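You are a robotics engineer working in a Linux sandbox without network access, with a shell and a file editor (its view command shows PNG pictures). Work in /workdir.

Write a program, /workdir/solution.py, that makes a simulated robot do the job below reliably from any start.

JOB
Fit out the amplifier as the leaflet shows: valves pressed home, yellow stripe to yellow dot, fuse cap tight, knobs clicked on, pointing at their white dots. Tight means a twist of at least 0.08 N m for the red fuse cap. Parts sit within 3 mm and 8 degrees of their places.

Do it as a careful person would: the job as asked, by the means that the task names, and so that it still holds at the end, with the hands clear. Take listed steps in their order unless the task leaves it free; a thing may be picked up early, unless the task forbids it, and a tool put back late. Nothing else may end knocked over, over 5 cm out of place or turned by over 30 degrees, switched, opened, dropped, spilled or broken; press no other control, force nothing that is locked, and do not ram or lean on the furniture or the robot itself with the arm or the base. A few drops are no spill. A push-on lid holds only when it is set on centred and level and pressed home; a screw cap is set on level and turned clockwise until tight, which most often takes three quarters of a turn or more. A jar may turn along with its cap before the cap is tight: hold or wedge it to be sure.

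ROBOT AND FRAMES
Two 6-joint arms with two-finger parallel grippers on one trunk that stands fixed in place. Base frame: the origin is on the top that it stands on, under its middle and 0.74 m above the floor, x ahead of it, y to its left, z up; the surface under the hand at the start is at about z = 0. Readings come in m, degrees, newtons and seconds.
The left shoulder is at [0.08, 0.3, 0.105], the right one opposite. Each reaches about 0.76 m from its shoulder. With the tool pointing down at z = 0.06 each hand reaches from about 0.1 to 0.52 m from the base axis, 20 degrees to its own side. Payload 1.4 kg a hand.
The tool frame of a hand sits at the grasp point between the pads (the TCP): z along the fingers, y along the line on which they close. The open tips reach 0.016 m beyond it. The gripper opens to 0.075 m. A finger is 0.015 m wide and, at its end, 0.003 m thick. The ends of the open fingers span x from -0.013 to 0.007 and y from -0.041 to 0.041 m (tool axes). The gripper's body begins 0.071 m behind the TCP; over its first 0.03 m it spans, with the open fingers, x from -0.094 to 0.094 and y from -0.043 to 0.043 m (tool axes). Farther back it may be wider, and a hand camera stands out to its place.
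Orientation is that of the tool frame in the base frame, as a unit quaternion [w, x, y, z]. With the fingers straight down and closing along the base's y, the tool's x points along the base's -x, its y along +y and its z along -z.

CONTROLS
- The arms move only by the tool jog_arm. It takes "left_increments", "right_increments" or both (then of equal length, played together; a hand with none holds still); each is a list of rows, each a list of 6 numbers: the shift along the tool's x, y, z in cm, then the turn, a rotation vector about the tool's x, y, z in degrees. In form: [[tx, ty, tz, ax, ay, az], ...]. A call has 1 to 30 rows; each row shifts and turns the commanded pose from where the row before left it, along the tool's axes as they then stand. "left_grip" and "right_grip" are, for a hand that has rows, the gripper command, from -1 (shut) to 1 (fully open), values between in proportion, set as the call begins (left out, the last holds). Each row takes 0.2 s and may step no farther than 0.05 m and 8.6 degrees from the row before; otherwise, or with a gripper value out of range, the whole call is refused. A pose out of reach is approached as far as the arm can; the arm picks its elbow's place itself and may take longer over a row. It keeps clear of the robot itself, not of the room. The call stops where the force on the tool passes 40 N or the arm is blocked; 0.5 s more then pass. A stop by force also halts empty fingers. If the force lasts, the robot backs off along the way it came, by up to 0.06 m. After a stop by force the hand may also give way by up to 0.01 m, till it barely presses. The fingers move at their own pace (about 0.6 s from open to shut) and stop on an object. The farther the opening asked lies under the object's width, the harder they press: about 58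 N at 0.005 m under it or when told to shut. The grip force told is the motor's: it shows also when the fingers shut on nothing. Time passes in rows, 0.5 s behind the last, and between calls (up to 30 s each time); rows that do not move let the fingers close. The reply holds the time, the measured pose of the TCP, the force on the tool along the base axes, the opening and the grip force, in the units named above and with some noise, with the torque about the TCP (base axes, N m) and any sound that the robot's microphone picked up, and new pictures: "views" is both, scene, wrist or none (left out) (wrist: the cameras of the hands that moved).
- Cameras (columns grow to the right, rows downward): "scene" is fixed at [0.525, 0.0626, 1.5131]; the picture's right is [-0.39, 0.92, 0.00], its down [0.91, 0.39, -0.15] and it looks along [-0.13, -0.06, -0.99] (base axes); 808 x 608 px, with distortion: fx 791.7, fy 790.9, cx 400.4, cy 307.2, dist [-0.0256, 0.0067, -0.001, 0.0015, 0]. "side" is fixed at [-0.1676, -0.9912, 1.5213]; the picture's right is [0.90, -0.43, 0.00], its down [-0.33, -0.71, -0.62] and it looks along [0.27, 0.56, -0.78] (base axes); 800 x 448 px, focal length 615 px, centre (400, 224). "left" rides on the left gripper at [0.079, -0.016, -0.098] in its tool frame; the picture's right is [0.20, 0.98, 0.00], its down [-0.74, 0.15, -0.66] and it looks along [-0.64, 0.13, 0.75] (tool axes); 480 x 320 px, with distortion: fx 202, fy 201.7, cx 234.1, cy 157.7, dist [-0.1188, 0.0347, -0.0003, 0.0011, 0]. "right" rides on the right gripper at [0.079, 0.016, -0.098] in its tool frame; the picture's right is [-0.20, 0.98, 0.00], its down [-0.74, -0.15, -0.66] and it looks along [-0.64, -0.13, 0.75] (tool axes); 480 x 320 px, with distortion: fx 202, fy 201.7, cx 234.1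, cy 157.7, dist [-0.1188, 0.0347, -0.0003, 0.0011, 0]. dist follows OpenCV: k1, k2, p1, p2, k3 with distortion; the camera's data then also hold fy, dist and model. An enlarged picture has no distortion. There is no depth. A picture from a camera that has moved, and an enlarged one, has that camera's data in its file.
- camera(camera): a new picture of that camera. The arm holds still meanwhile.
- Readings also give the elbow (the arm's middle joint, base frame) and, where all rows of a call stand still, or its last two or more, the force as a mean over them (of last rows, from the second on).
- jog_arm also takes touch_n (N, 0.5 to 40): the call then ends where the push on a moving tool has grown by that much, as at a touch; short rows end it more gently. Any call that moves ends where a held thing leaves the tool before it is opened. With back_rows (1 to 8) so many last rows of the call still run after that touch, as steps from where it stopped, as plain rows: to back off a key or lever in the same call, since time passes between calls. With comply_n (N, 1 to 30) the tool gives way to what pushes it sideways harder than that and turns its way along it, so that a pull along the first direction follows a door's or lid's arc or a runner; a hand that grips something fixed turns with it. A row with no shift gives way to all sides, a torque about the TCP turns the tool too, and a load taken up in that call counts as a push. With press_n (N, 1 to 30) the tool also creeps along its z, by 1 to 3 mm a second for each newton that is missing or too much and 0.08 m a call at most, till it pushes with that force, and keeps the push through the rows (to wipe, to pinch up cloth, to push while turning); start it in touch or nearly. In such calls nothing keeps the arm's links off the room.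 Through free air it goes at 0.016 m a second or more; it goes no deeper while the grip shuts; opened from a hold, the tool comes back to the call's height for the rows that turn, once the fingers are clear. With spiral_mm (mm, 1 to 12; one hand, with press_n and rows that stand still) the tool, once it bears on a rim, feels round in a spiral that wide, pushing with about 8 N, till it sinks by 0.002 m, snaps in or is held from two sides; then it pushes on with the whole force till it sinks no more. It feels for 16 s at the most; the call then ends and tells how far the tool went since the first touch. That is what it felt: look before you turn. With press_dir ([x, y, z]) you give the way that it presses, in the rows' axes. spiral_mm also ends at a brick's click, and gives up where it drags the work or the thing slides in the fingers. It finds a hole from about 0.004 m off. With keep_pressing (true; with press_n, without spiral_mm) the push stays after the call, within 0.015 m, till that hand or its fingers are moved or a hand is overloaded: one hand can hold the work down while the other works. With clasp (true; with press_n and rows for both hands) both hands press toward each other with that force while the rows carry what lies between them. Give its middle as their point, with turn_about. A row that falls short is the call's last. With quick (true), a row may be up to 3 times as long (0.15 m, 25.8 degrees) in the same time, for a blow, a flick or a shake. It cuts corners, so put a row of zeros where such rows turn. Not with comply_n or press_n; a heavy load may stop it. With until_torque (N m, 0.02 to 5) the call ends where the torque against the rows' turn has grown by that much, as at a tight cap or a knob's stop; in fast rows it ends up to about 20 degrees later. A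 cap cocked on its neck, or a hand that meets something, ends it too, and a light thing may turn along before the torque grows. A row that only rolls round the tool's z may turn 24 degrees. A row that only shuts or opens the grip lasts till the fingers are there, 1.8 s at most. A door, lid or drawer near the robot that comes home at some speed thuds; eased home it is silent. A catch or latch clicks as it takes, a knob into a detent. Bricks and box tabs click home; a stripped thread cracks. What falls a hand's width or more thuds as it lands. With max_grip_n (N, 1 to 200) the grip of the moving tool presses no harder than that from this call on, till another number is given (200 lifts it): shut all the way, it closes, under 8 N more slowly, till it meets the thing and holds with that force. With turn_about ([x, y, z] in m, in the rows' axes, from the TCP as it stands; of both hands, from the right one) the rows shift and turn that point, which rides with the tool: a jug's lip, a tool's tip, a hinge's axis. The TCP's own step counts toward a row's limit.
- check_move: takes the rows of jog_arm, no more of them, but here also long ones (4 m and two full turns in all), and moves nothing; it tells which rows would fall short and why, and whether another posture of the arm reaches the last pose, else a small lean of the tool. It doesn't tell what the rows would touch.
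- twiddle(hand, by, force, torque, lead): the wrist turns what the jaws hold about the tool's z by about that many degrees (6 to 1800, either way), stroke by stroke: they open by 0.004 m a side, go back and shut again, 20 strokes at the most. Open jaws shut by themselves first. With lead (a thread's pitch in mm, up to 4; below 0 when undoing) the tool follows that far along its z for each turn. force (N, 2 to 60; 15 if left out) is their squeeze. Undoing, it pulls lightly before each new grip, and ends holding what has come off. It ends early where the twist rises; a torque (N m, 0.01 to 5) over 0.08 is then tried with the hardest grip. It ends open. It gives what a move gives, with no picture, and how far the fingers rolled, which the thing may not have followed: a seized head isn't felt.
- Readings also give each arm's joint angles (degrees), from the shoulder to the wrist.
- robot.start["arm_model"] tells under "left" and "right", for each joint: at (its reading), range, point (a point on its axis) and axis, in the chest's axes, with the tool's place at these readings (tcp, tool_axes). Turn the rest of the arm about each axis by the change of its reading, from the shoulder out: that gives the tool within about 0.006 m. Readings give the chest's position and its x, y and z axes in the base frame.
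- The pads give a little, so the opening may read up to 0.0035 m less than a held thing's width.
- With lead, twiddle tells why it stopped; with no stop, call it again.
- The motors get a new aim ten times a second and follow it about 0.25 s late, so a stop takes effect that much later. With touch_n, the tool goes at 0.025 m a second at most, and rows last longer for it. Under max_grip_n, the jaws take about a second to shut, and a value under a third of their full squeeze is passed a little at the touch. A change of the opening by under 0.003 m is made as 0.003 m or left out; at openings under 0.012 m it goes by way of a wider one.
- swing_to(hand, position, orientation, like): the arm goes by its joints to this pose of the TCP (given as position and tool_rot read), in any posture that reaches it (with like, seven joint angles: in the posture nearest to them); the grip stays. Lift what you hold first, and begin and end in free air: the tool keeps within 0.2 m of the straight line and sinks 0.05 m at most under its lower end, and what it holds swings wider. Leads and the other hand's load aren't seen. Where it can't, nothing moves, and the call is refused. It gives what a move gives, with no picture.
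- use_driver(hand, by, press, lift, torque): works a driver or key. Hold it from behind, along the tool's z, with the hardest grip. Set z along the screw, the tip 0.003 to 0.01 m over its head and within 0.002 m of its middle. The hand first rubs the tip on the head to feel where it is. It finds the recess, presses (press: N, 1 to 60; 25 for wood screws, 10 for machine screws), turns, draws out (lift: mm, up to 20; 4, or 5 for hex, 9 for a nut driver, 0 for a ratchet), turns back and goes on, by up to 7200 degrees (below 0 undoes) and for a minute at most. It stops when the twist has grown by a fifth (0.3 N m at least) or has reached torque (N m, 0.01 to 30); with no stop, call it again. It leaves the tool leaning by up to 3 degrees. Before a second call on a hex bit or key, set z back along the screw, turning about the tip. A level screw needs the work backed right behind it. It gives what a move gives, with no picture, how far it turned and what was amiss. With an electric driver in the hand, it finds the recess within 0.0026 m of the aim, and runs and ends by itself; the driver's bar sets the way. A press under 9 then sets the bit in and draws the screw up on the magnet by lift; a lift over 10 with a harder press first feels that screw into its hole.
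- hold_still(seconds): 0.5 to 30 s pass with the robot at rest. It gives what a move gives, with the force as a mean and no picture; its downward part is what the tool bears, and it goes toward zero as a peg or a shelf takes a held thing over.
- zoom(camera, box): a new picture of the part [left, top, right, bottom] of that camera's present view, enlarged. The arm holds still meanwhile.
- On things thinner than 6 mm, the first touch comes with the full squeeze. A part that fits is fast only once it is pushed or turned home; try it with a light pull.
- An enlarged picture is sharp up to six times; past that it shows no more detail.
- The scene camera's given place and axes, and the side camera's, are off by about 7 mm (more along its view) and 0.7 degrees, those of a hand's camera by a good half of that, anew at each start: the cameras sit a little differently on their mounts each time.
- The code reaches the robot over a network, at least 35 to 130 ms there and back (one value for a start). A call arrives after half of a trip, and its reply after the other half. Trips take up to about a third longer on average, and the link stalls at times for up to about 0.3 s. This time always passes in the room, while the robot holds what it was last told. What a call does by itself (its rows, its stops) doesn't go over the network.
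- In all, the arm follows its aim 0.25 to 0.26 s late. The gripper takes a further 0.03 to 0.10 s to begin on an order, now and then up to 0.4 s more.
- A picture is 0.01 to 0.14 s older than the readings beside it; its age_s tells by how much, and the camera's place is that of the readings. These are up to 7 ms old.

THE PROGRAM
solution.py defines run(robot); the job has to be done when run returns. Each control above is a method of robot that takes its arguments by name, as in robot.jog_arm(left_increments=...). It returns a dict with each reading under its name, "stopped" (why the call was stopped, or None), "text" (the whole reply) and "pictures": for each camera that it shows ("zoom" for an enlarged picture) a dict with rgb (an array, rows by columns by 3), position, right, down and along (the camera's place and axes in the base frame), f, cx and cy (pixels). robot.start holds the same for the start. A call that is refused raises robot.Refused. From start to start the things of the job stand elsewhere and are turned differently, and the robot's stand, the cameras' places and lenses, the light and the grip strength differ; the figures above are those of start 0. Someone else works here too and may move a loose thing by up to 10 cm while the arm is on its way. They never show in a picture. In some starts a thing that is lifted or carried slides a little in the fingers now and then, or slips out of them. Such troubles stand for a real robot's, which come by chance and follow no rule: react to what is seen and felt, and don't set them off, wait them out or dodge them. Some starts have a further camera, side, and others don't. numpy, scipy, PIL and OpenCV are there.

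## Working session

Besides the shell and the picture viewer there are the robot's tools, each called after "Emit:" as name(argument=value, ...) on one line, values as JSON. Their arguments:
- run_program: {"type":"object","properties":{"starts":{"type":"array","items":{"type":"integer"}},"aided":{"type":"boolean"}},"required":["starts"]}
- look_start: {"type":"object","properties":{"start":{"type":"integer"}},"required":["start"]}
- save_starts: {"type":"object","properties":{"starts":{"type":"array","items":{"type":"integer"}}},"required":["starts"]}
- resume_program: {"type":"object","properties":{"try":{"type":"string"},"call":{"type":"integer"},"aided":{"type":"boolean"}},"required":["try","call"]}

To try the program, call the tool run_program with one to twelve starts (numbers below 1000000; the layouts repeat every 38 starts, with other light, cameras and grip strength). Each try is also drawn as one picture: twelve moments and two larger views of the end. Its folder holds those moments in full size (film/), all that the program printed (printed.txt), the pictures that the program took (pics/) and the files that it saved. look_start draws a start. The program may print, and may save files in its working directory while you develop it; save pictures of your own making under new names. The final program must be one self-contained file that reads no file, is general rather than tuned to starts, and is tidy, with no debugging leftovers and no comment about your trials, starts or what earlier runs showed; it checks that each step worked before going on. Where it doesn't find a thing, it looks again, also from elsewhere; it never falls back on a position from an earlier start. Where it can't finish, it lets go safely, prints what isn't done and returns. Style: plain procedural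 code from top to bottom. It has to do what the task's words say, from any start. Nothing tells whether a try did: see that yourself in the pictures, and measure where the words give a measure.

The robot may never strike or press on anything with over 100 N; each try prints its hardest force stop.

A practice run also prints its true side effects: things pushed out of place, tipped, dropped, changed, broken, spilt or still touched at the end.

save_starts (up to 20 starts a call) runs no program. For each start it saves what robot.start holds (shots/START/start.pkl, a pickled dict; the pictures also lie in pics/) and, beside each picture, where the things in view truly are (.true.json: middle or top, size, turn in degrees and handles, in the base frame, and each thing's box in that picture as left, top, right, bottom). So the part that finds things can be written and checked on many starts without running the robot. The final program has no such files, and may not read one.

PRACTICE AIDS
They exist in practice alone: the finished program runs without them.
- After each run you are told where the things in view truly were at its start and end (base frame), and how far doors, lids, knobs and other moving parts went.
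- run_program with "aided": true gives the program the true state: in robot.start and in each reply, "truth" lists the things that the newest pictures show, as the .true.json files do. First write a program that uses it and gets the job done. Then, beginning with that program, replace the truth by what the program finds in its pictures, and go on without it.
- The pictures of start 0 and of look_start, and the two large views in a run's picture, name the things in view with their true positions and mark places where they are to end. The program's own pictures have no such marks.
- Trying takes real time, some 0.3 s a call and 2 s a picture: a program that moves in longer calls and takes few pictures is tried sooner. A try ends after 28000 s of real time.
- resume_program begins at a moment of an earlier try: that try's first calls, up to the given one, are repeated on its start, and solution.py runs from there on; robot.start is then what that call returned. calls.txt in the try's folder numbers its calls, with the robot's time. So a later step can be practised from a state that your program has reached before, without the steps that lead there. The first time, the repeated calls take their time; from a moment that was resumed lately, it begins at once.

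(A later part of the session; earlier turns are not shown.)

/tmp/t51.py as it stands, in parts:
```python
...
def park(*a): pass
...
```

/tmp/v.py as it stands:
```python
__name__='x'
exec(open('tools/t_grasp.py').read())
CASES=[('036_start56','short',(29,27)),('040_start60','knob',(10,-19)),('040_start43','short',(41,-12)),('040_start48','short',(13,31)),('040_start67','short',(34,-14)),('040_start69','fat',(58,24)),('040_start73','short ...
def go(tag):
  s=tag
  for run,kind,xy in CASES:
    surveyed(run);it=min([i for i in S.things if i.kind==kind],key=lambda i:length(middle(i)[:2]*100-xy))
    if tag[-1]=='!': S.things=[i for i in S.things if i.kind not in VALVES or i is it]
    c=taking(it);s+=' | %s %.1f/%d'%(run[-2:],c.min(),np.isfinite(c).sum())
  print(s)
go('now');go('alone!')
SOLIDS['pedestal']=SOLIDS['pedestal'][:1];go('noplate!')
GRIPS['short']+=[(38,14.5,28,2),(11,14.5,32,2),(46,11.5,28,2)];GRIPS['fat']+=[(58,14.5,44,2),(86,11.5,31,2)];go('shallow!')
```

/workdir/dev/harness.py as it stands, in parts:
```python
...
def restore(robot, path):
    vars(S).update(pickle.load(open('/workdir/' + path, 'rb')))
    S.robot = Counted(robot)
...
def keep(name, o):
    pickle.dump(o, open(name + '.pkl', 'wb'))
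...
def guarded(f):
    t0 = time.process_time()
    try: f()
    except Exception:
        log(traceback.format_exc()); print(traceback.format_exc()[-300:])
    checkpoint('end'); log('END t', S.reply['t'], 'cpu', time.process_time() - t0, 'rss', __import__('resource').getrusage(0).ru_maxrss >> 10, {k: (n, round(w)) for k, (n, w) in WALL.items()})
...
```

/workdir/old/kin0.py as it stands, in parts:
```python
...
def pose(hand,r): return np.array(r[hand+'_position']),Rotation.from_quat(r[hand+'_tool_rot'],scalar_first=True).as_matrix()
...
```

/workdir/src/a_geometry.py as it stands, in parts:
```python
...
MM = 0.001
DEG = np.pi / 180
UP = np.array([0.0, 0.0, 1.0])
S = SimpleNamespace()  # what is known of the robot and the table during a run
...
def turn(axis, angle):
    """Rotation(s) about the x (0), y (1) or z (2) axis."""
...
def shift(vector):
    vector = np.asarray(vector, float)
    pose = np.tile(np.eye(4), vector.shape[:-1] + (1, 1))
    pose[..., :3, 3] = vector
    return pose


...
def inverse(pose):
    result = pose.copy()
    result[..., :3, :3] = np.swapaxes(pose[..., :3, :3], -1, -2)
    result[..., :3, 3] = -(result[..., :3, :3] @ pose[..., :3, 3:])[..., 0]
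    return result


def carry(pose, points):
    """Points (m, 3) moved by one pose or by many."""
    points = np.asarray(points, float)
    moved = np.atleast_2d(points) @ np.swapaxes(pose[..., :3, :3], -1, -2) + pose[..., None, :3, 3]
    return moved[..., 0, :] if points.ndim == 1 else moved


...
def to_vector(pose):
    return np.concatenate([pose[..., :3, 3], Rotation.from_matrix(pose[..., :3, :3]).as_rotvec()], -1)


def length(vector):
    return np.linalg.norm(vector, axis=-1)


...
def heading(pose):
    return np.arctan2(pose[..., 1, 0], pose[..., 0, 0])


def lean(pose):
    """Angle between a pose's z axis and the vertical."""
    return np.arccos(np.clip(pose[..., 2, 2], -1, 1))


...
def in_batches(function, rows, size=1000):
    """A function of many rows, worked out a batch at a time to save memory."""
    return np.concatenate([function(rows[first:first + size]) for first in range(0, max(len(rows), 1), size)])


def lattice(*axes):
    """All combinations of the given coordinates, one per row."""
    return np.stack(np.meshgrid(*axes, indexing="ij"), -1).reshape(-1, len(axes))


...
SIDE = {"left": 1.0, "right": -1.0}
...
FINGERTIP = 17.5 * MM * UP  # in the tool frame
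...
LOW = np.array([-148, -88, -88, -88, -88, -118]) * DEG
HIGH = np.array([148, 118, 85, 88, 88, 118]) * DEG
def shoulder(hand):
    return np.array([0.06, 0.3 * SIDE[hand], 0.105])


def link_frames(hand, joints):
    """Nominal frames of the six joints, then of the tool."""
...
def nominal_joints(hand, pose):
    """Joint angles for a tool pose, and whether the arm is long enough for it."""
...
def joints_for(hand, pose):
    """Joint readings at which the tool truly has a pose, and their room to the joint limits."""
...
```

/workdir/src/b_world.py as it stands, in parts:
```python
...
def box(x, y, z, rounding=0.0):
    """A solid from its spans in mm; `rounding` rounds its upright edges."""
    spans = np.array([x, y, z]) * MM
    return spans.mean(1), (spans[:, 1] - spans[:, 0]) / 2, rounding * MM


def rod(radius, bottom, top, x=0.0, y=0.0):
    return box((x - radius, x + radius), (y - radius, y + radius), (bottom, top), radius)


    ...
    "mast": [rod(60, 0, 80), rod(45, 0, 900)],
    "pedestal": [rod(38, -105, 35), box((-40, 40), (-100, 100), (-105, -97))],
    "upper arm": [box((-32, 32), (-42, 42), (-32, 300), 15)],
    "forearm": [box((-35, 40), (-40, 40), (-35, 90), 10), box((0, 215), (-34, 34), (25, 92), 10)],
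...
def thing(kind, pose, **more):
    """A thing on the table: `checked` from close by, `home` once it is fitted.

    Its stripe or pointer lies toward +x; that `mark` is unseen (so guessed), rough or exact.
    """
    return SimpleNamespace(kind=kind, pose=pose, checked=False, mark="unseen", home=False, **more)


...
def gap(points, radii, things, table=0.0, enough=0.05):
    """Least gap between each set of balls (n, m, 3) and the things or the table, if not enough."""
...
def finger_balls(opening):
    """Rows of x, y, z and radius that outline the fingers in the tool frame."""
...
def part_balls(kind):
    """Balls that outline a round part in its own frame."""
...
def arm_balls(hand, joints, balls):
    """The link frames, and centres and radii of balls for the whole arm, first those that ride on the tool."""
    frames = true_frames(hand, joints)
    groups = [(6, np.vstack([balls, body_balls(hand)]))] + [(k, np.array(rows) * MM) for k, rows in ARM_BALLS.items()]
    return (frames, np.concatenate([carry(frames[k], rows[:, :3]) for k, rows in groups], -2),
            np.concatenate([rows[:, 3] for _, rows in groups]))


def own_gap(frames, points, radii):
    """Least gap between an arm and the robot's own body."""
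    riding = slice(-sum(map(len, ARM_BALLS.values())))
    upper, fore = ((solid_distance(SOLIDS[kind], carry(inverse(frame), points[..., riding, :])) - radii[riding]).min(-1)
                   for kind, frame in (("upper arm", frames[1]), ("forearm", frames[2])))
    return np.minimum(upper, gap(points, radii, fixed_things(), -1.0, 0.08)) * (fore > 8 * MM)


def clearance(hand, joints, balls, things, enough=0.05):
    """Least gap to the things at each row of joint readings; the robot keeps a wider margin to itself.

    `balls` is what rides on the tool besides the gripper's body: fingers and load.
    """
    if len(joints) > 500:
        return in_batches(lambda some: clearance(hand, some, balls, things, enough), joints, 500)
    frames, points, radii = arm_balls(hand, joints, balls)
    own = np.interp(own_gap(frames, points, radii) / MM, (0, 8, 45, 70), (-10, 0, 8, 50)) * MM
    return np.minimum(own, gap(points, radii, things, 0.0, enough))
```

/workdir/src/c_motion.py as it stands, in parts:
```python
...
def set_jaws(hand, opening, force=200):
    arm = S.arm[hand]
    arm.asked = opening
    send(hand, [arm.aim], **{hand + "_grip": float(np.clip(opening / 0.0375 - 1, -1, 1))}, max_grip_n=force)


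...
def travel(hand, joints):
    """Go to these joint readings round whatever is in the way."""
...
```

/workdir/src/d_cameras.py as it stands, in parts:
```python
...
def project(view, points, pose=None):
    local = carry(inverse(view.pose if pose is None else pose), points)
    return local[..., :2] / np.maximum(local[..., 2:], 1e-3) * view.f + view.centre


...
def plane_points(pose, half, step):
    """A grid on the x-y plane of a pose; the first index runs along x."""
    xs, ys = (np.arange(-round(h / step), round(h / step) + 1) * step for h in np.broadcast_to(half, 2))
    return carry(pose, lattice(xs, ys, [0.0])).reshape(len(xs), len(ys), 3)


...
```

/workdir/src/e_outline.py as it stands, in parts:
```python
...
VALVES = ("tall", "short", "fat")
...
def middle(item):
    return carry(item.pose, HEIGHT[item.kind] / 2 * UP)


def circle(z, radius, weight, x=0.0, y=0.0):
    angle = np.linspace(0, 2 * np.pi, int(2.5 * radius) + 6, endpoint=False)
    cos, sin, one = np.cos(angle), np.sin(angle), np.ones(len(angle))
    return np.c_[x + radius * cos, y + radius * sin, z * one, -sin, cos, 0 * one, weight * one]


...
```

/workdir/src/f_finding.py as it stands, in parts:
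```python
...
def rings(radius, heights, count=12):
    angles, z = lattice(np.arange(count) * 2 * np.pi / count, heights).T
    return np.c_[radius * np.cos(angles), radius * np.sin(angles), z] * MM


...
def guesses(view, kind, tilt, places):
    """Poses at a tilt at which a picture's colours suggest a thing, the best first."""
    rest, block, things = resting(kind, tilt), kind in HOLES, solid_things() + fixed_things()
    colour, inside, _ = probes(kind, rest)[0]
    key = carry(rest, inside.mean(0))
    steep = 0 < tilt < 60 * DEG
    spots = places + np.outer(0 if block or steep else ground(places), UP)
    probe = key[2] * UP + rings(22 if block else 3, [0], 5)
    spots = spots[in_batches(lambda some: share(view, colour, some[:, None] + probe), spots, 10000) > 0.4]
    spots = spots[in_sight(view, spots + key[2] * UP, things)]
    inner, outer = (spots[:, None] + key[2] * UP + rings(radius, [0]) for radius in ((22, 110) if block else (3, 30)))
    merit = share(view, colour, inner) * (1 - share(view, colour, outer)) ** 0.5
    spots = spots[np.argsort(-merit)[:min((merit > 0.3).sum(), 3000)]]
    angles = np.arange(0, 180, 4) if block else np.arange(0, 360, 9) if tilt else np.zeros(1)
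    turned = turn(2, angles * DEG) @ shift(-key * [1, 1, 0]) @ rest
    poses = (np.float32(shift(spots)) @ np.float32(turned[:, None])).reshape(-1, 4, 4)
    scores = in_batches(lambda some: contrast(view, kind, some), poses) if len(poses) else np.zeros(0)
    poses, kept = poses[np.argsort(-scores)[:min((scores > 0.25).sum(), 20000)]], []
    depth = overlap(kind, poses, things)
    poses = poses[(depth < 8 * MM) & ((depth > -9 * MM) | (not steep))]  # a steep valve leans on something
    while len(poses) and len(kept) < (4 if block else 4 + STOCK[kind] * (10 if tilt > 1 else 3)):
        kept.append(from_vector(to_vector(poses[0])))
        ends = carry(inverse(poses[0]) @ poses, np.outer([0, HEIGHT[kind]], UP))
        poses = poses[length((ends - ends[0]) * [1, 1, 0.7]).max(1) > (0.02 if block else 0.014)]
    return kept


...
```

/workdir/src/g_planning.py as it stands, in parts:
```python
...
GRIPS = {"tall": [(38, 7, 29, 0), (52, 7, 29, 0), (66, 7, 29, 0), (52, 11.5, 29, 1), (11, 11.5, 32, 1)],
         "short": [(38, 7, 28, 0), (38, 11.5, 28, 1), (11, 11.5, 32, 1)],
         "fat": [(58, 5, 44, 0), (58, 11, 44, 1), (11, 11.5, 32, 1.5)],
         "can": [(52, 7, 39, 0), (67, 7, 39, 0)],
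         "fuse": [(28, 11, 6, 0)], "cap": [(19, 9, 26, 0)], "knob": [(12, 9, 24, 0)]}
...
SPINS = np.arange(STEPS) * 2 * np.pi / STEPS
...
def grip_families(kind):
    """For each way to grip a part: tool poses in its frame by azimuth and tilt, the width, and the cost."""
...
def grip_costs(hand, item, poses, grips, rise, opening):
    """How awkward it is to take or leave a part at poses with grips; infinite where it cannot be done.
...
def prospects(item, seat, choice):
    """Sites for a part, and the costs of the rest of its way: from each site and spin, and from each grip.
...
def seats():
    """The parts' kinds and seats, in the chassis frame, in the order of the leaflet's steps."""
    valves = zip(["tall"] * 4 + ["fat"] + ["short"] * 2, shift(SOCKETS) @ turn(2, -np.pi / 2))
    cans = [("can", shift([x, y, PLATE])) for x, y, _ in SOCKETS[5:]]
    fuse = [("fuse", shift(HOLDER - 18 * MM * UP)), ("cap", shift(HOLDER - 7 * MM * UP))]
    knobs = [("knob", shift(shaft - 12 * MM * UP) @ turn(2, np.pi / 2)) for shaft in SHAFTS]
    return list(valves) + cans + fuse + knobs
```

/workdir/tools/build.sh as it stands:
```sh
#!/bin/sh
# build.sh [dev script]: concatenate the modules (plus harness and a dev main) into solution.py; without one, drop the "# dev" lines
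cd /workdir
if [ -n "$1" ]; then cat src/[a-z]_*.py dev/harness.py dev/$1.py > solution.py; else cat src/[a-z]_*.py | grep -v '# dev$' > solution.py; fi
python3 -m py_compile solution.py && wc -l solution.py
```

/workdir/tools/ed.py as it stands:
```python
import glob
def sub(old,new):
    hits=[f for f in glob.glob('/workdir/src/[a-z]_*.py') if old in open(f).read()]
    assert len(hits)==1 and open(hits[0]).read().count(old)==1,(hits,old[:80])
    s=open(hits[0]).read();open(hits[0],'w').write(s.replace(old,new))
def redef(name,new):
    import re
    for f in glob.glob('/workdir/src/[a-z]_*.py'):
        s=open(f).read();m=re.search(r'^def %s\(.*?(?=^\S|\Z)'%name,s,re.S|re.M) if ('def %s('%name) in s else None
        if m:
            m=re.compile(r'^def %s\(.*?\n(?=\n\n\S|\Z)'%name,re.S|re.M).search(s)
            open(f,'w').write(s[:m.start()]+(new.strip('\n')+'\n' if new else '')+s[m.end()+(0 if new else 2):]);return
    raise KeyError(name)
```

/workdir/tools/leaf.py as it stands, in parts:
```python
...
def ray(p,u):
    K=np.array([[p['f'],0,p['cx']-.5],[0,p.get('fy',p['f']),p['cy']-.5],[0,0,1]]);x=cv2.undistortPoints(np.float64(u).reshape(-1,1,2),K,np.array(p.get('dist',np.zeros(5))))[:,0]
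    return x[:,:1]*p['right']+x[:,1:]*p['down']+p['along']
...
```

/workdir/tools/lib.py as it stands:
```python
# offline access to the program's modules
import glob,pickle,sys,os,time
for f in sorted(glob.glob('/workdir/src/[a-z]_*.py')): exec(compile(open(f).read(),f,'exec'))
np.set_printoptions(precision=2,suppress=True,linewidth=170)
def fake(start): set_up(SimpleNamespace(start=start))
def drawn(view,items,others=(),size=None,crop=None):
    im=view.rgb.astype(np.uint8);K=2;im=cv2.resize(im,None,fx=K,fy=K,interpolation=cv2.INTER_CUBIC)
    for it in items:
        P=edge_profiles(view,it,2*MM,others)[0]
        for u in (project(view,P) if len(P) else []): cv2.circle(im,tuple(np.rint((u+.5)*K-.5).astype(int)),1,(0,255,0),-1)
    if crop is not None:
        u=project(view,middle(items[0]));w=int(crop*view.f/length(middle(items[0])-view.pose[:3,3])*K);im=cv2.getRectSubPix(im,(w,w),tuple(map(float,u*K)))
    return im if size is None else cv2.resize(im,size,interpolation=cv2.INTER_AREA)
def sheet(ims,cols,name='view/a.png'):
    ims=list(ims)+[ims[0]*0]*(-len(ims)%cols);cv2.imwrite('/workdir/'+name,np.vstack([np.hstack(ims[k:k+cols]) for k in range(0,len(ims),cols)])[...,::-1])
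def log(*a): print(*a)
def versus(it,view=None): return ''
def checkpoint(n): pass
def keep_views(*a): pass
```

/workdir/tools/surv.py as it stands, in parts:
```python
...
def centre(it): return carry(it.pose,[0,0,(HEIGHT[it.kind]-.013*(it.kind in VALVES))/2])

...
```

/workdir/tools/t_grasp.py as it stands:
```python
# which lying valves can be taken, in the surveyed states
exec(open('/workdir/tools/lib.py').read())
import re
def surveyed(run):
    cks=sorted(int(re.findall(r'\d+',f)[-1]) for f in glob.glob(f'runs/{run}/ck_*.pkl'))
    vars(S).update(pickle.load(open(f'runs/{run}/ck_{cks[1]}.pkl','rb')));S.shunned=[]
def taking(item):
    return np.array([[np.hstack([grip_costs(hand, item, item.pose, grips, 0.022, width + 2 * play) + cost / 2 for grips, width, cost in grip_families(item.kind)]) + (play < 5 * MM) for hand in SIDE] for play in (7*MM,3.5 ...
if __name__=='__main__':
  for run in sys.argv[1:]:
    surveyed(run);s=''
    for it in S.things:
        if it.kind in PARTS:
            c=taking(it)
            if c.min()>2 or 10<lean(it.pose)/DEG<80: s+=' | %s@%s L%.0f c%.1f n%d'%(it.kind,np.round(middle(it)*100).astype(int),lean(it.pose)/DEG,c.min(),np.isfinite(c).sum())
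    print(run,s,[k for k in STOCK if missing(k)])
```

View /workdir/runs/040_start48/pics/000_side.png

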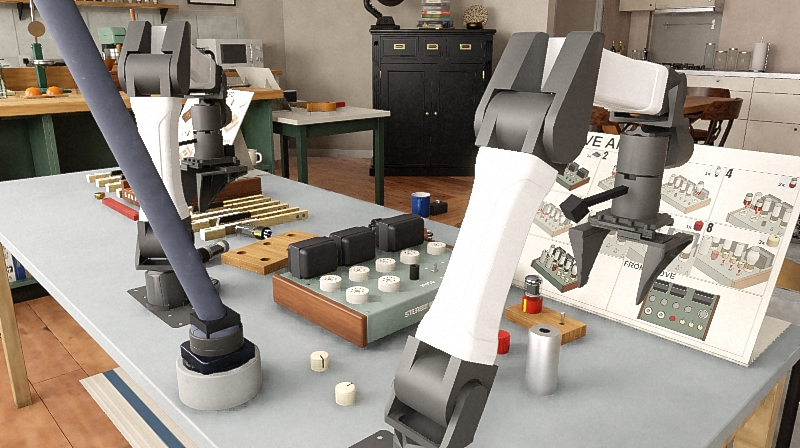

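```bash
cd /workdir; export OMP_NUM_THREADS=1 OPENBLAS_NUM_THREADS=1; cat > /tmp/e.py <<'E'
exec(open('tools/ed.py').read())
sub('''    "pedestal": [rod(38, -105, 35), box((-40, 40), (-100, 100), (-105, -97))],
''','''    "pedestal": [rod(38, -105, 35)],
    "foot": [box((-40, 40), (-100, 100), (-105, -100))],
''')
redef('fixed_things','''
def fixed_things(kinds=("pedestal", "foot")):
    """The robot's mast, and the pedestals of its arms with their foot plates."""
    offsets = {hand: arm.errors[2, :3] * [1, 1, 0] for hand, arm in S.arm.items()}
    return ([thing("mast", shift(sum(offsets.values()) / 2))]
            + [thing(kind, shift(shoulder(hand) + offsets[hand])) for hand in SIDE for kind in kinds])
''')
sub('gap(points, radii, fixed_things(), -1.0, 0.08)','gap(points, radii, fixed_things(["pedestal"]), -1.0, 0.08)')
sub('return np.minimum(own, gap(points, radii, things, 0.0, enough))','return np.minimum(own, gap(points, radii, things + fixed_things(["foot"]), 0.0, enough))')
redef('plan','''
PLAYS = (7 * MM, 3.5 * MM)  # room on either side between the open fingers and a part


def taking_costs(item, pose):
    """Costs, by play, hand, azimuth and tilt, of taking a part up from a pose."""
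    families = grip_families(item.kind)
    return np.array([[np.hstack([grip_costs(hand, item, pose, grips, 0.022, width + 2 * play) + cost / 2
                                 for grips, width, cost in families]) + (play < 5 * MM) for hand in SIDE]
                     for play in PLAYS])


def plan(item, seat):
    """The first grip on the cheapest way to a part's seat, with set-downs and new grips where needed."""
    taking = taking_costs(item, item.pose)
    if not np.isfinite(taking).any():
        return None
    for choice in range(3):
        _, _, sure, unsure = prospects(item, seat, choice)
        total = taking + (sure if item.mark == "exact" and lean(item.pose) < 1 else unsure)
        if total.min() < taking.min() + 4 + 7 * choice:
            break
    play, hand, azimuth, tilt = np.unravel_index(total.argmin(), total.shape)
    grip, width = [(grip, width) for grips, width, _ in grip_families(item.kind) for grip in grips[azimuth]][tilt]
    route = SimpleNamespace(cost=total.min(), item=item, hand=list(SIDE)[hand], grip=grip, width=width,
                            opening=width + 2 * PLAYS[play], seat=seat, tries=0)
    return route if np.isfinite(route.cost) else None


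def cradles(item):
    """Tool poses, in a lying part's frame, in which half open fingertips rest on it; with the opening and a cost."""
    for height, width in sorted({(height * MM, width * MM) for height, _, width, _ in GRIPS[item.kind]}):
        for share, cost in ((0.75, 0.0), (0.5, 1.0)):
            roll, slant, flip = lattice(np.arange(-30, 31, 10) * DEG, np.arange(-60, 61, 15) * DEG, (0, np.pi)).T
            tips = np.outer(np.sqrt(1 - share ** 2) * width / 2 + 6 * MM * np.abs(np.sin(slant)), [1, 0, 0]) + height * UP
            grips = (turn(2, np.arctan2(*item.pose[2, 1::-1]) + roll) @ shift(tips) @ turn(1, slant - np.pi / 2)
                     @ turn(2, flip) @ shift(-FINGERTIP))
            yield grips, share * width, cost + (roll / (25 * DEG)) ** 2 + (slant / (60 * DEG)) ** 2


def plan_drag(item):
    """A way to drag a lying part over the table to where the fingers get round it."""
    balls, others = part_balls(item.kind), [other for other in S.things if other is not item] + fixed_things()
    moves = np.arange(0, 0.125, 0.012)[:, None] * turn(2, SPINS[::2] + heading(item.pose @ turn(1, -np.pi / 2)))[:, None, :3, 0]
    poses = shift(moves) @ item.pose
    room = gap(carry(poses, balls[:, :3]).reshape(-1, len(balls), 3), balls[:, 3], others, -1.0).reshape(moves.shape[:2])
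    ways = np.where(np.minimum.accumulate(room, 1) > min(room[0, 0], 2 * MM) - 2 * MM, length(moves) / 0.04, np.inf)
    options = []
    for hand in SIDE:
        for grips, opening, extra in cradles(item):
            costs = grip_costs(hand, item, item.pose, grips, 0.01, opening) + extra
            options += [(cost, hand, grip, opening, more) for cost, grip, more in zip(costs, grips, extra) if cost < np.inf]
    options = sorted(options, key=lambda option: option[0])[:12]
    if not options:
        return None
    along = np.array([np.maximum.accumulate(grip_costs(hand, item, poses, grip, 0.01, opening), 1) + more
                      for _, hand, grip, opening, more in options])
    totals, tried = along.min(0) + ways + np.maximum(3 - room / (8 * MM), 0) ** 2, []
    totals[:, :2] = np.inf
    while np.isfinite(totals).any() and len(tried) < 10:
        way, step = np.unravel_index(totals.argmin(), totals.shape)
        tried.append((totals[way, step] + 2 * min(taking_costs(item, poses[way, step]).min(), 15), way, step))
        totals[length(moves - moves[way, step]) < 0.02] = np.inf
    if not tried:
        return None
    cost, way, step = min(tried)
    _, hand, grip, opening, _ = options[along[:, way, step].argmin()]
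    return SimpleNamespace(cost=cost, item=item, hand=hand, grip=grip, opening=opening, move=moves[way, step])
''')
E
python3 /tmp/e.py; cat > /tmp/v2.py <<'E'
exec(open('/tmp/v.py').read().split("def go")[0])
for run,kind,xy in CASES[:8]:
    surveyed(run);it=min([i for i in S.things if i.kind==kind],key=lambda i:length(middle(i)[:2]*100-xy));t0=time.time()
    if kind=='knob': print(run,taking_costs(it,it.pose).min());continue
    r=plan_drag(it)
    print(run,kind,it.pose[:3,2],r and (round(r.cost,1),r.hand,r.opening,r.move*1000,(it.pose@r.grip)[:3,2],round(taking_costs(it,shift(r.move)@it.pose).min(),1)),round(time.time()-t0,1))
E
python3 /tmp/v2.py | sed 's/np.float64//g'
```

```text
036_start56 short [ 1.    0.03 -0.08] ((37.2), 'left', 0.014, array([22.82, -7.44,  0.  ]), array([ 0.18,  0.17, -0.97]), (inf)) 1.5
040_start60 2.5866180286473877
040_start43 short [-0.43  0.89 -0.13] ((1.6), 'right', 0.024, array([19.5 , 13.99,  0.  ]), array([ 0.06, -0.12, -0.99]), (0.5)) 2.2
040_start48 short [ 0.33 -0.94 -0.1 ] None 0.1
040_start67 short [-0.94 -0.33 -0.12] ((1.8), 'right', 0.021, array([ -4.53, -23.57,   0.  ]), array([ 0.36,  0.12, -0.93]), (0.5)) 2.2
040_start69 fat [0.27 0.96 0.1 ] ((1.8), 'left', 0.033, array([ 21.62, -10.41,   0.  ]), array([ 0.19,  0.04, -0.98]), (0.5)) 1.8
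040_start73 short [-0.19  0.98 -0.05] ((1.9), 'right', 0.024, array([24.  ,  0.45,  0.  ]), array([ 0.01, -0.05, -1.  ]), (0.6)) 1.9
040_start42 short [-0.1   0.99 -0.1 ] ((1.7), 'left', 0.024, array([-21.9 ,   9.81,   0.  ]), array([ 0.01, -0.1 , -0.99]), (0.5)) 2.0
```

```bash
cd /workdir; export OMP_NUM_THREADS=1 OPENBLAS_NUM_THREADS=1; cat > tools/top.py <<'E'
def top_view(centre,half,extra=(),name='view/a.png',px=700,lines=()):
    P=plane_points(shift([*centre[:2],0]),half,2*half/px)[::-1,::-1];im=np.full(P.shape[:2]+(3,),235,np.uint8);F=P.reshape(-1,3)
    for z,c in ((.003,200),(.015,150),(.045,100),(.09,50)):
        im[(in_batches(lambda s:gap(s[:,None]+z*UP,0.,S.things+fixed_things(),-1.,.002),F,50000)<0).reshape(P.shape[:2])]=c
    for it in extra: im[(gap(F[:,None]+.015*UP,0.,[it],-1.,.002)<0).reshape(P.shape[:2]),0]=255
    return im
E
cat > /tmp/v2.py <<'E'
exec(open('/tmp/v.py').read().split("def go")[0]);exec(open('tools/top.py').read())
ims=[]
for run,kind,xy in CASES[0],CASES[3]:
    surveyed(run);item=it=min([i for i in S.things if i.kind==kind],key=lambda i:length(middle(i)[:2]*100-xy));t0=time.time()
    ims.append(top_view(middle(it),.25,[it],px=600))
    R=[]
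    for hand in SIDE:
      for grips,opening,extra in cradles(it):
        T=it.pose@grips;j,room=joints_for(hand,T);ok=room>2*DEG
        if ok.any():
          b=finger_balls(opening);fr,p,r=arm_balls(hand,j[ok],b);o=own_gap(fr,p,r);g=gap(p,r,[x for x in S.things if x is not it]);k=np.minimum(o-.008,g).argmax()
          R.append((round(o[k]*1000),round(g[k]*1000),hand,opening,T[ok][k][:3,2],j[ok][k]/DEG))
    for r in sorted(R,key=lambda r:-min(r[0]-8,r[1]))[:6]: print(*r)
sheet(ims,2)
E
python3 /tmp/v2.py | sed 's/np.float64//g'
```

```text
20 14 left 0.016 [ 0.43  0.01 -0.9 ] [ -8.47 -23.87  51.28  35.28   5.33 -10.13]
19 10 left 0.024 [ 0.43  0.01 -0.9 ] [ -8.49 -23.71  51.96  34.45   5.34 -10.15]
32 9 left 0.014 [ 0.83  0.03 -0.56] [-13.16 -46.97  76.21   3.78  13.14  -9.76]
33 7 left 0.021 [ 0.65  0.02 -0.76] [ -9.66 -31.57  62.59  16.73   8.3   -9.75]
42 0 right 0.016 [ 0.43  0.31 -0.85] [ 68.85  61.95 -59.81  57.66 -14.1   73.17]
48 -3 right 0.014 [ 0.65  0.26 -0.72] [ 71.1   57.59 -46.77  44.27 -29.41  73.09]
11 17 left 0.014 [-0.5  -0.08 -0.86] [-10.17  -6.66  50.48  72.59  -9.38  60.71]
7 12 left 0.021 [-0.5  -0.08 -0.86] [-10.34  -6.65  51.12  71.92  -9.47  60.56]
6 14 left 0.016 [-0.12 -0.72 -0.68] [ 74.48   9.91  49.56  74.3   -3.1  -48.42]
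4 10 left 0.024 [-0.12 -0.72 -0.68] [ 74.96  10.33  49.95  73.51  -2.75 -48.1 ]
1 -8 right 0.024 [-0.48  0.65 -0.59] [ 73.87  62.23 -49.12  35.26  41.14  -9.32]
9 -8 right 0.016 [-0.54  0.77 -0.34] [ 70.52  54.61 -20.92  -4.09  50.5   10.57]
```

View /workdir/view/a.png

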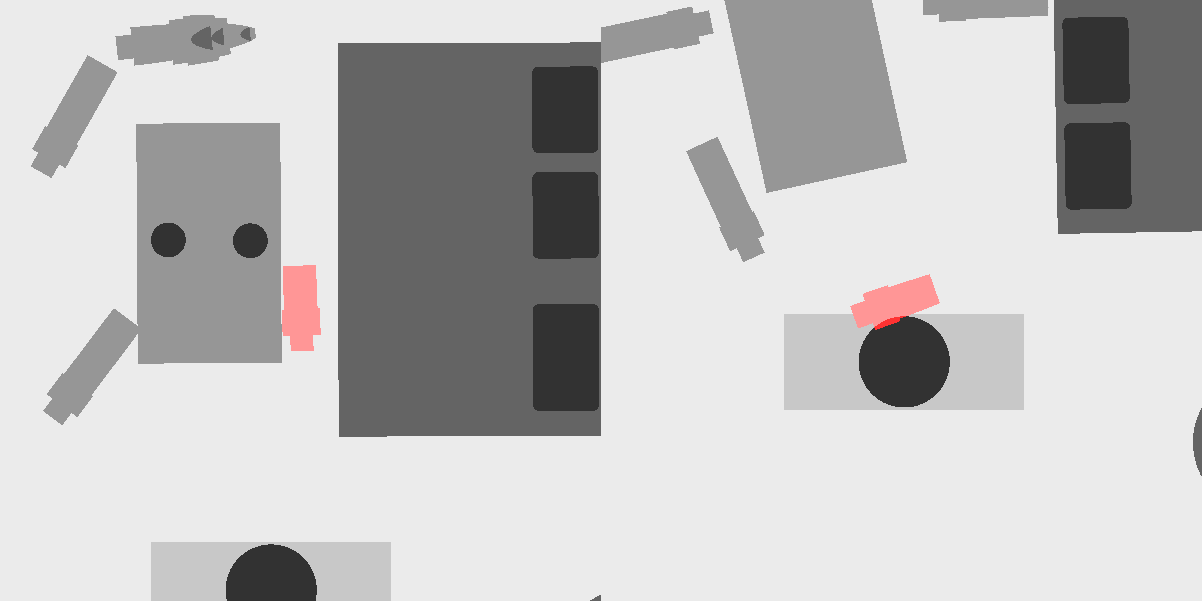

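```bash
cd /workdir; export OMP_NUM_THREADS=1 OPENBLAS_NUM_THREADS=1; cat > /tmp/v3.py <<'E'
__name__='x'
exec(open('tools/t_grasp.py').read())
ims=[]
for run in '040_start48','040_start60','040_start43':
    surveyed(run);v=pickle.load(open(glob.glob(f'runs/{run}/final_*.pkl')[0],'rb'))[0][0]
    print(run,[S.arm[h].errors[2]*[1e3,1e3,1e3,57,57,57] for h in SIDE])
    for it in fixed_things(['pedestal']):
        K=5;c=project(v,it.pose[:3,3]*[1,1,0]);im=cv2.warpAffine(v.rgb,np.array([[K,0,200-K*c[0]],[0,K,200-K*c[1]]],float),(400,400),flags=cv2.INTER_CUBIC)
        o=it.pose[:3,3]*[1,1,0];P=[o+rings(60 if it.kind=='mast' else 38,[0],36)]
        if it.kind!='mast':P+=[o+lattice((-40,40),np.arange(-100,101,10),[0])*MM,o+lattice(np.arange(-40,41,10),(-100,100),[0])*MM]
        for u in project(v,np.vstack(P)): cv2.circle(im,tuple(np.rint((u-c)*K+200).astype(int)),1,(0,255,0),-1)
        ims.append(im)
sheet(ims,3)
E
python3 /tmp/v3.py
```

```text
040_start48 [array([15.85,  4.85, -1.02,  0.07, -1.07, -0.03]), array([ 1.67,  3.69, -1.65,  0.1 , -0.81, -0.01])]
040_start60 [array([-14.06,   8.56,   1.43,   0.1 ,  -0.92,   0.04]), array([ 7.35,  6.81, -3.83, -0.42, -0.28,  0.09])]
040_start43 [array([ 0.67, -7.37, -1.84,  0.17, -0.68, -0.04]), array([-3.28, -6.66, -1.69, -0.49, -1.8 , -0.07])]
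```

View /workdir/view/a.png

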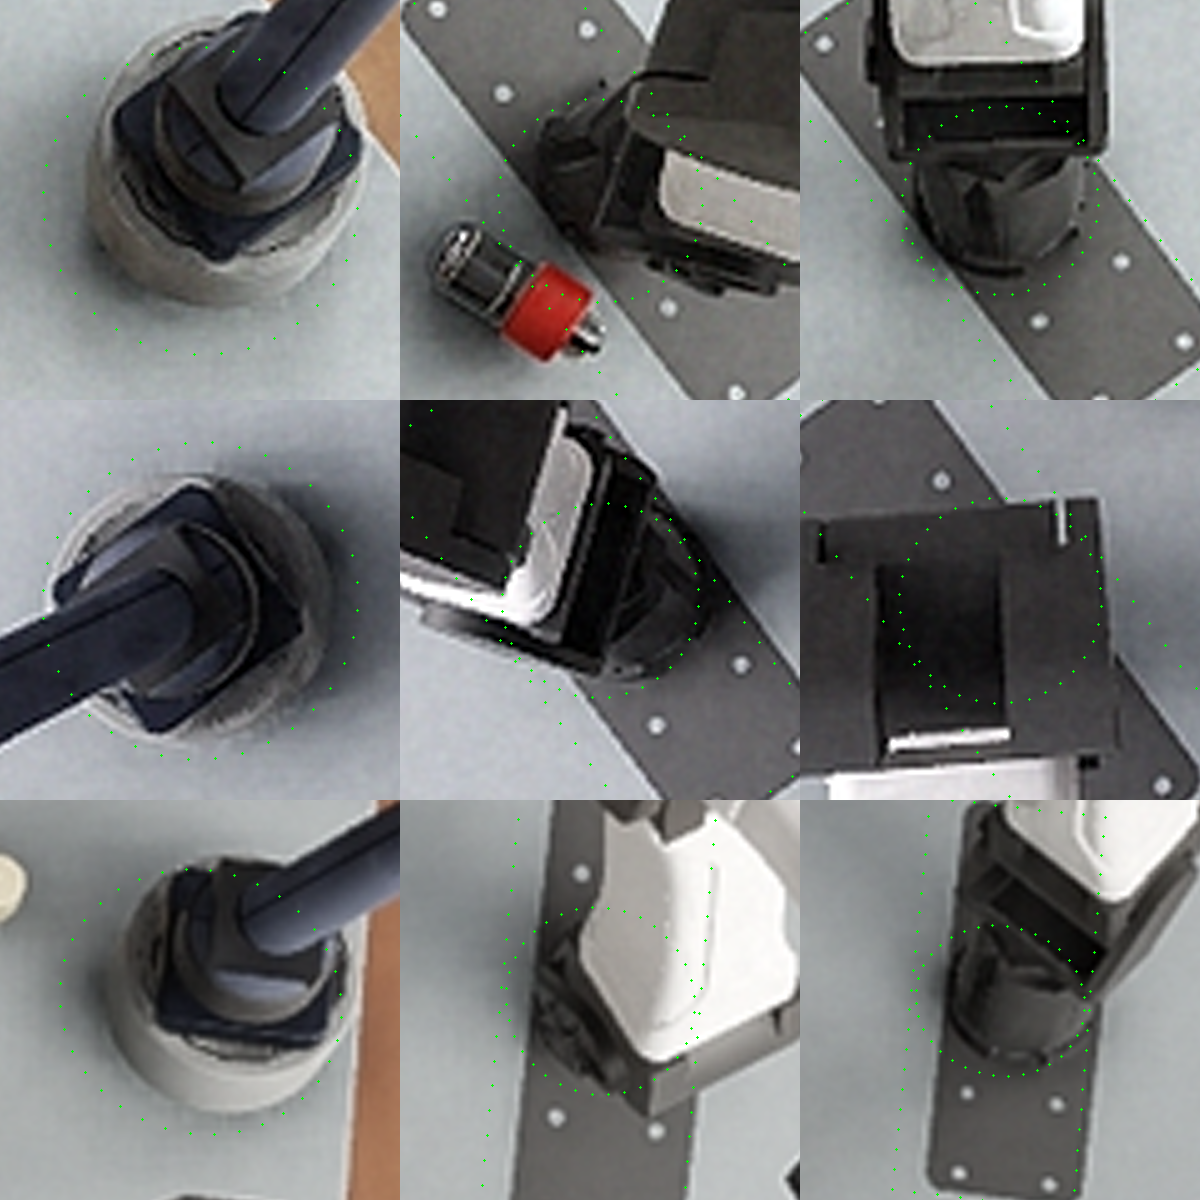

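```bash
cd /workdir; export OMP_NUM_THREADS=1 OPENBLAS_NUM_THREADS=1; cat > /tmp/v3.py <<'E'
__name__='x'
exec(open('tools/t_grasp.py').read())
for run in sorted(os.listdir('runs')):
  if run[:3] in('036','040') and run[-2:]!='51':
    surveyed(run);c=S.true_chassis;F=S.chassis.pose@inverse(shift([*c['centre'][:2],0])@turn(2,c['yaw']*DEG))
    print(run,'yaw %.1f'%(heading(F)/DEG),*[((carry(F,shoulder(h))-shoulder(h))[:2]*1e3).round() for h in SIDE],'fit-true',*[((S.arm[h].errors[2,:3]-carry(F,shoulder(h))+shoulder(h))*1e3).round() for h in SIDE])
E
python3 /tmp/v3.py
```

```text
036_start50 yaw 0.2 [19. -4.] [21. -4.] fit-true [-11.   2.   2.] [12.  3. -1.]
036_start52 yaw 0.4 [-11. -10.] [ -7. -10.] fit-true [-19.  -0.   1.] [-2. -1. -2.]
036_start53 yaw -0.5 [-10.   2.] [-15.   2.] fit-true [ 0. -0. -0.] [ 7. -0.  1.]
036_start54 yaw 0.3 [-4.  3.] [-1.  3.] fit-true [-10.   8.   0.] [12. -1. -2.]
036_start55 yaw 0.5 [-12.   8.] [-6.  8.] fit-true [ 1.  4. -0.] [ 5. -1. -2.]
036_start56 yaw 0.1 [-21.  -8.] [-20.  -8.] fit-true [ 9.  1. -1.] [10.  5. -3.]
036_start57 yaw -0.4 [-1. -2.] [-5. -2.] fit-true [-4. -4.  0.] [-12.  -1.   2.]
036_start58 yaw -1.1 [ 7. 22.] [-4. 22.] fit-true [-24.  -2.   3.] [ 5. -1. -1.]
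036_start59 yaw -0.7 [5. 7.] [-2.  7.] fit-true [ 4. -4. -0.] [ 3. -2. -1.]
036_start60 yaw 0.0 [-3.  6.] [-3.  6.] fit-true [-10.   2.   1.] [10.  1. -3.]
036_start61 yaw 0.1 [ 7. -9.] [ 8. -9.] fit-true [-12.   2.   3.] [ 6.  2. -4.]
040_start40 yaw 0.2 [-6. -8.] [-4. -8.] fit-true [ 9. -1. -2.] [-11.  -1.   1.]
040_start42 yaw -0.1 [-11. -24.] [-12. -24.] fit-true [ 3.  1. -4.] [ 8. -1. -0.]
040_start43 yaw -0.6 [-6. -8.] [-12.  -8.] fit-true [ 6.  1. -2.] [ 9.  1. -2.]
040_start47 yaw -0.9 [ 9. 11.] [-1. 11.] fit-true [-8. -2.  0.] [-12.  -0.   1.]
040_start48 yaw 0.0 [-1.  2.] [-0.  2.] fit-true [16.  3. -1.] [ 2.  2. -2.]
040_start60 yaw 0.0 [-3.  6.] [-3.  6.] fit-true [-11.   3.   1.] [11.  1. -4.]
040_start67 yaw -0.1 [9. 4.] [8. 4.] fit-true [-12.   2.  -2.] [ 2.  2. -0.]
040_start68 yaw 0.6 [-7. 13.] [-1. 13.] fit-true [5. 5. 0.] [-2. -2. -2.]
040_start69 yaw 0.2 [ 20. -12.] [ 22. -12.] fit-true [ 4.  3. -1.] [-1. -0.  1.]
040_start73 yaw 0.0 [-4. -7.] [-4. -7.] fit-true [15.  4. -0.] [-25.   5.   1.]
```

```bash
cd /workdir; export OMP_NUM_THREADS=1 OPENBLAS_NUM_THREADS=1; cat > /tmp/e.py <<'E'
exec(open('tools/ed.py').read())
sub('''    "pedestal": [rod(38, -105, 35)],
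    "foot": [box((-40, 40), (-100, 100), (-105, -100))],
''','''    "pedestal": [rod(36, -105, 35)],
    "foot": [box((-37, 37), (-100, 100), (-105, -101))],
''')
redef('fixed_things','''
def fixed_things(kinds=("pedestal", "foot")):
    """The robot's mast, and the pedestals of its arms with their foot plates."""
    origin = np.mean([arm.errors[2, :3] for arm in S.arm.values()], 0) * [1, 1, 0]
    return [thing("mast", shift(origin))] + [thing(kind, shift(origin + shoulder(hand))) for hand in SIDE for kind in kinds]
''')
sub('''turn(2, SPINS[::2] + heading(item.pose @ turn(1, -np.pi / 2)))''','''turn(2, SPINS + heading(item.pose @ turn(1, -np.pi / 2)))''')
sub('np.arange(0, 0.125, 0.012)','np.arange(0, 0.14, 0.012)')
E
python3 /tmp/e.py; cat > /tmp/v2.py <<'E'
exec(open('/tmp/v.py').read().split("def go")[0])
def upto(it):
    used=[]
    for kind,seat in seats():
        if kind==it.kind: break
        o=[x for x in S.things if x.kind==kind and not x.home]
        if o: o[0].pose=S.chassis.pose@seat;o[0].home=True
for run,kind,xy in CASES:
    surveyed(run);it=min([i for i in S.things if i.kind==kind],key=lambda i:length(middle(i)[:2]*100-xy));t0=time.time();upto(it)
    if kind not in VALVES: print(run,taking_costs(it,it.pose).min());continue
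    r=plan_drag(it)
    print(run,kind,it.pose[:3,2],round(taking_costs(it,it.pose).min(),1),r and (round(r.cost,1),r.hand,r.opening,r.move*1000,(it.pose@r.grip)[:3,2],round(taking_costs(it,shift(r.move)@it.pose).min(),1)),round(time.time()-t0,1))
E
python3 /tmp/v2.py | sed 's/np.float64//g'
```

```text
036_start56 short [ 1.    0.03 -0.08] inf ((22.2), 'left', 0.021, array([-59.97,  -2.02,   0.  ]), array([-0.08, -0.  , -1.  ]), (6.7)) 2.2
040_start60 2.5866180286473877
040_start43 short [-0.43  0.89 -0.13] inf ((1.6), 'right', 0.024, array([23.88,  2.36,  0.  ]), array([ 0.06, -0.12, -0.99]), (0.5)) 2.4
040_start48 short [ 0.33 -0.94 -0.1 ] inf None 0.2
040_start67 short [-0.94 -0.33 -0.12] inf ((1.8), 'right', 0.021, array([ -8.55, -22.43,   0.  ]), array([ 0.36,  0.12, -0.93]), (0.5)) 2.5
040_start69 fat [0.27 0.96 0.1 ] inf ((1.8), 'left', 0.033, array([23.93,  1.79,  0.  ]), array([ 0.19,  0.04, -0.98]), (0.5)) 2.2
040_start73 short [-0.19  0.98 -0.05] inf ((1.9), 'right', 0.024, array([24.  ,  0.45,  0.  ]), array([ 0.01, -0.05, -1.  ]), (0.6)) 2.3
040_start42 short [-0.1   0.99 -0.1 ] 3.1 ((1.7), 'left', 0.024, array([-21.9 ,   9.81,   0.  ]), array([ 0.01, -0.1 , -0.99]), (0.5)) 2.4
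036_start58 4.748523884586793
036_start54 3.6015891406990446
036_start52 1.9460982005469212
```

```bash
cd /workdir; export OMP_NUM_THREADS=1 OPENBLAS_NUM_THREADS=1; ls runs/040_start48/ck_*; cat > dev/x6.py <<'E'
def run(robot):
    restore(robot, 'runs/040_start48/ck_157.pkl')
    def go():
        out = []; hand = 'left'; R = S.random
        park('right'); travel(hand, np.array([0, 0, 20, 60, 0, 0]) * DEG); set_jaws(hand, .03)
        start = link_frames(hand, S.arm[hand].aim)[6]
        while len(out) < 700:
            az = R.uniform(-110, 100) * DEG; out_dir = np.array([np.cos(az), np.sin(az), 0])
            tip = shoulder(hand) * [1, 1, 0] + out_dir * .03 + UP * R.uniform(.005, .04)
            P = shift(tip) @ turn(2, az) @ turn(1, np.pi + R.uniform(-10, 50) * DEG) @ turn(0, R.normal(0, 15) * DEG) @ turn(2, R.uniform(-115, 115) * DEG) @ shift(-FINGERTIP)
            poses = shift(np.outer(np.linspace(.22, 0, 12), out_dir)) @ P
            j, ok = nominal_joints(hand, poses); ok &= ((j > LOW) & (j < HIGH)).all(1) & (np.abs(j[:, 4]) < 70 * DEG)
            n = np.argmin(np.r_[ok, False])
            if n < 8: continue
            mid = link_frames(hand, np.linspace(S.arm[hand].aim, j[0], 5))[6]
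            chain = np.array([*mid, poses[n - 1]])
            rows = (to_vector(inverse(chain[:-1]) @ chain[1:]) * np.repeat([100, 1 / DEG], 3)).tolist()
            try: t = S.robot.check_move(left_increments=rows)['text']
            except S.robot.Refused as e: t = 'REFUSED' + str(e)
            out.append((poses[0], poses[n - 1], t))
        keep('probe', out)
    guarded(go)
E
tools/build.sh x6; grep -c . runs/040_start48/calls.txt
```

```text
runs/040_start48/ck_154.pkl
runs/040_start48/ck_157.pkl
runs/040_start48/ck_67.pkl
2409 solution.py
157
```

Emit:
resume_program(try="040_start48", call=157)

```text
start 48: the program ran to its end; ended at 354 s after 702 calls; force stops 0; side effects: none; picture: runs/041_start48/film.png
truly, at the start (base frame, m): amplifier chassis middle [0.349, 0.066, 0.052], turned 1.0 degrees; screening can middle [0.297, -0.27, 0.04], turned -94.0 degrees; screening can middle [0.24, -0.183, 0.04], turned 88.0 degrees; cartridge fuse middle [0.442, -0.207, 0.02], turned -97.0 degrees; tall valve middle [0.208, 0.449, 0.016], turned 114.0 degrees; tall valve middle [0.374, 0.237, 0.015], turned -5.0 degrees; tall valve middle [0.346, 0.514, 0.015], turned 23.0 degrees; tall valve middle [0.604, 0.359, 0.015], turned 68.0 degrees; fat valve middle [0.543, 0.235, 0.023], turned -135.0 degrees; short valve middle [0.125, 0.311, 0.016], turned 8.0 degrees; short valve middle [0.449, -0.147, 0.041], turned -97.0 degrees; red fuse cap middle [0.336, -0.175, 0.013], turned -31.0 degrees; cream knob middle [0.258, -0.11, 0.009], turned -68.0 degrees; cream knob middle [0.122, -0.04, 0.009], turned 165.0 degrees; cream knob middle [0.098, -0.126, 0.009], turned -85.0 degrees; small valve block middle [0.446, -0.174, 0.009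], turned -97.0 degrees
truly, at the end (base frame, m): amplifier chassis middle [0.349, 0.066, 0.052], turned 1.0 degrees; screening can middle [0.297, -0.27, 0.04], turned -94.0 degrees; screening can middle [0.24, -0.183, 0.04], turned 88.0 degrees; cartridge fuse middle [0.442, -0.207, 0.02], turned -97.0 degrees; tall valve middle [0.208, 0.449, 0.016], turned 114.0 degrees; tall valve middle [0.374, 0.237, 0.015], turned -5.0 degrees; tall valve middle [0.346, 0.514, 0.015], turned 23.0 degrees; tall valve middle [0.604, 0.359, 0.015], turned 68.0 degrees; fat valve middle [0.543, 0.235, 0.023], turned -135.0 degrees; short valve middle [0.125, 0.311, 0.016], turned 8.0 degrees; short valve middle [0.449, -0.147, 0.041], turned -97.0 degrees; red fuse cap middle [0.336, -0.175, 0.013], turned -31.0 degrees; cream knob middle [0.258, -0.11, 0.009], turned -68.0 degrees; cream knob middle [0.122, -0.04, 0.009], turned 165.0 degrees; cream knob middle [0.098, -0.126, 0.009], turned -85.0 degrees; large valve block middle [0.327, 0.381, 0.009], turned -78.0 degrees
```

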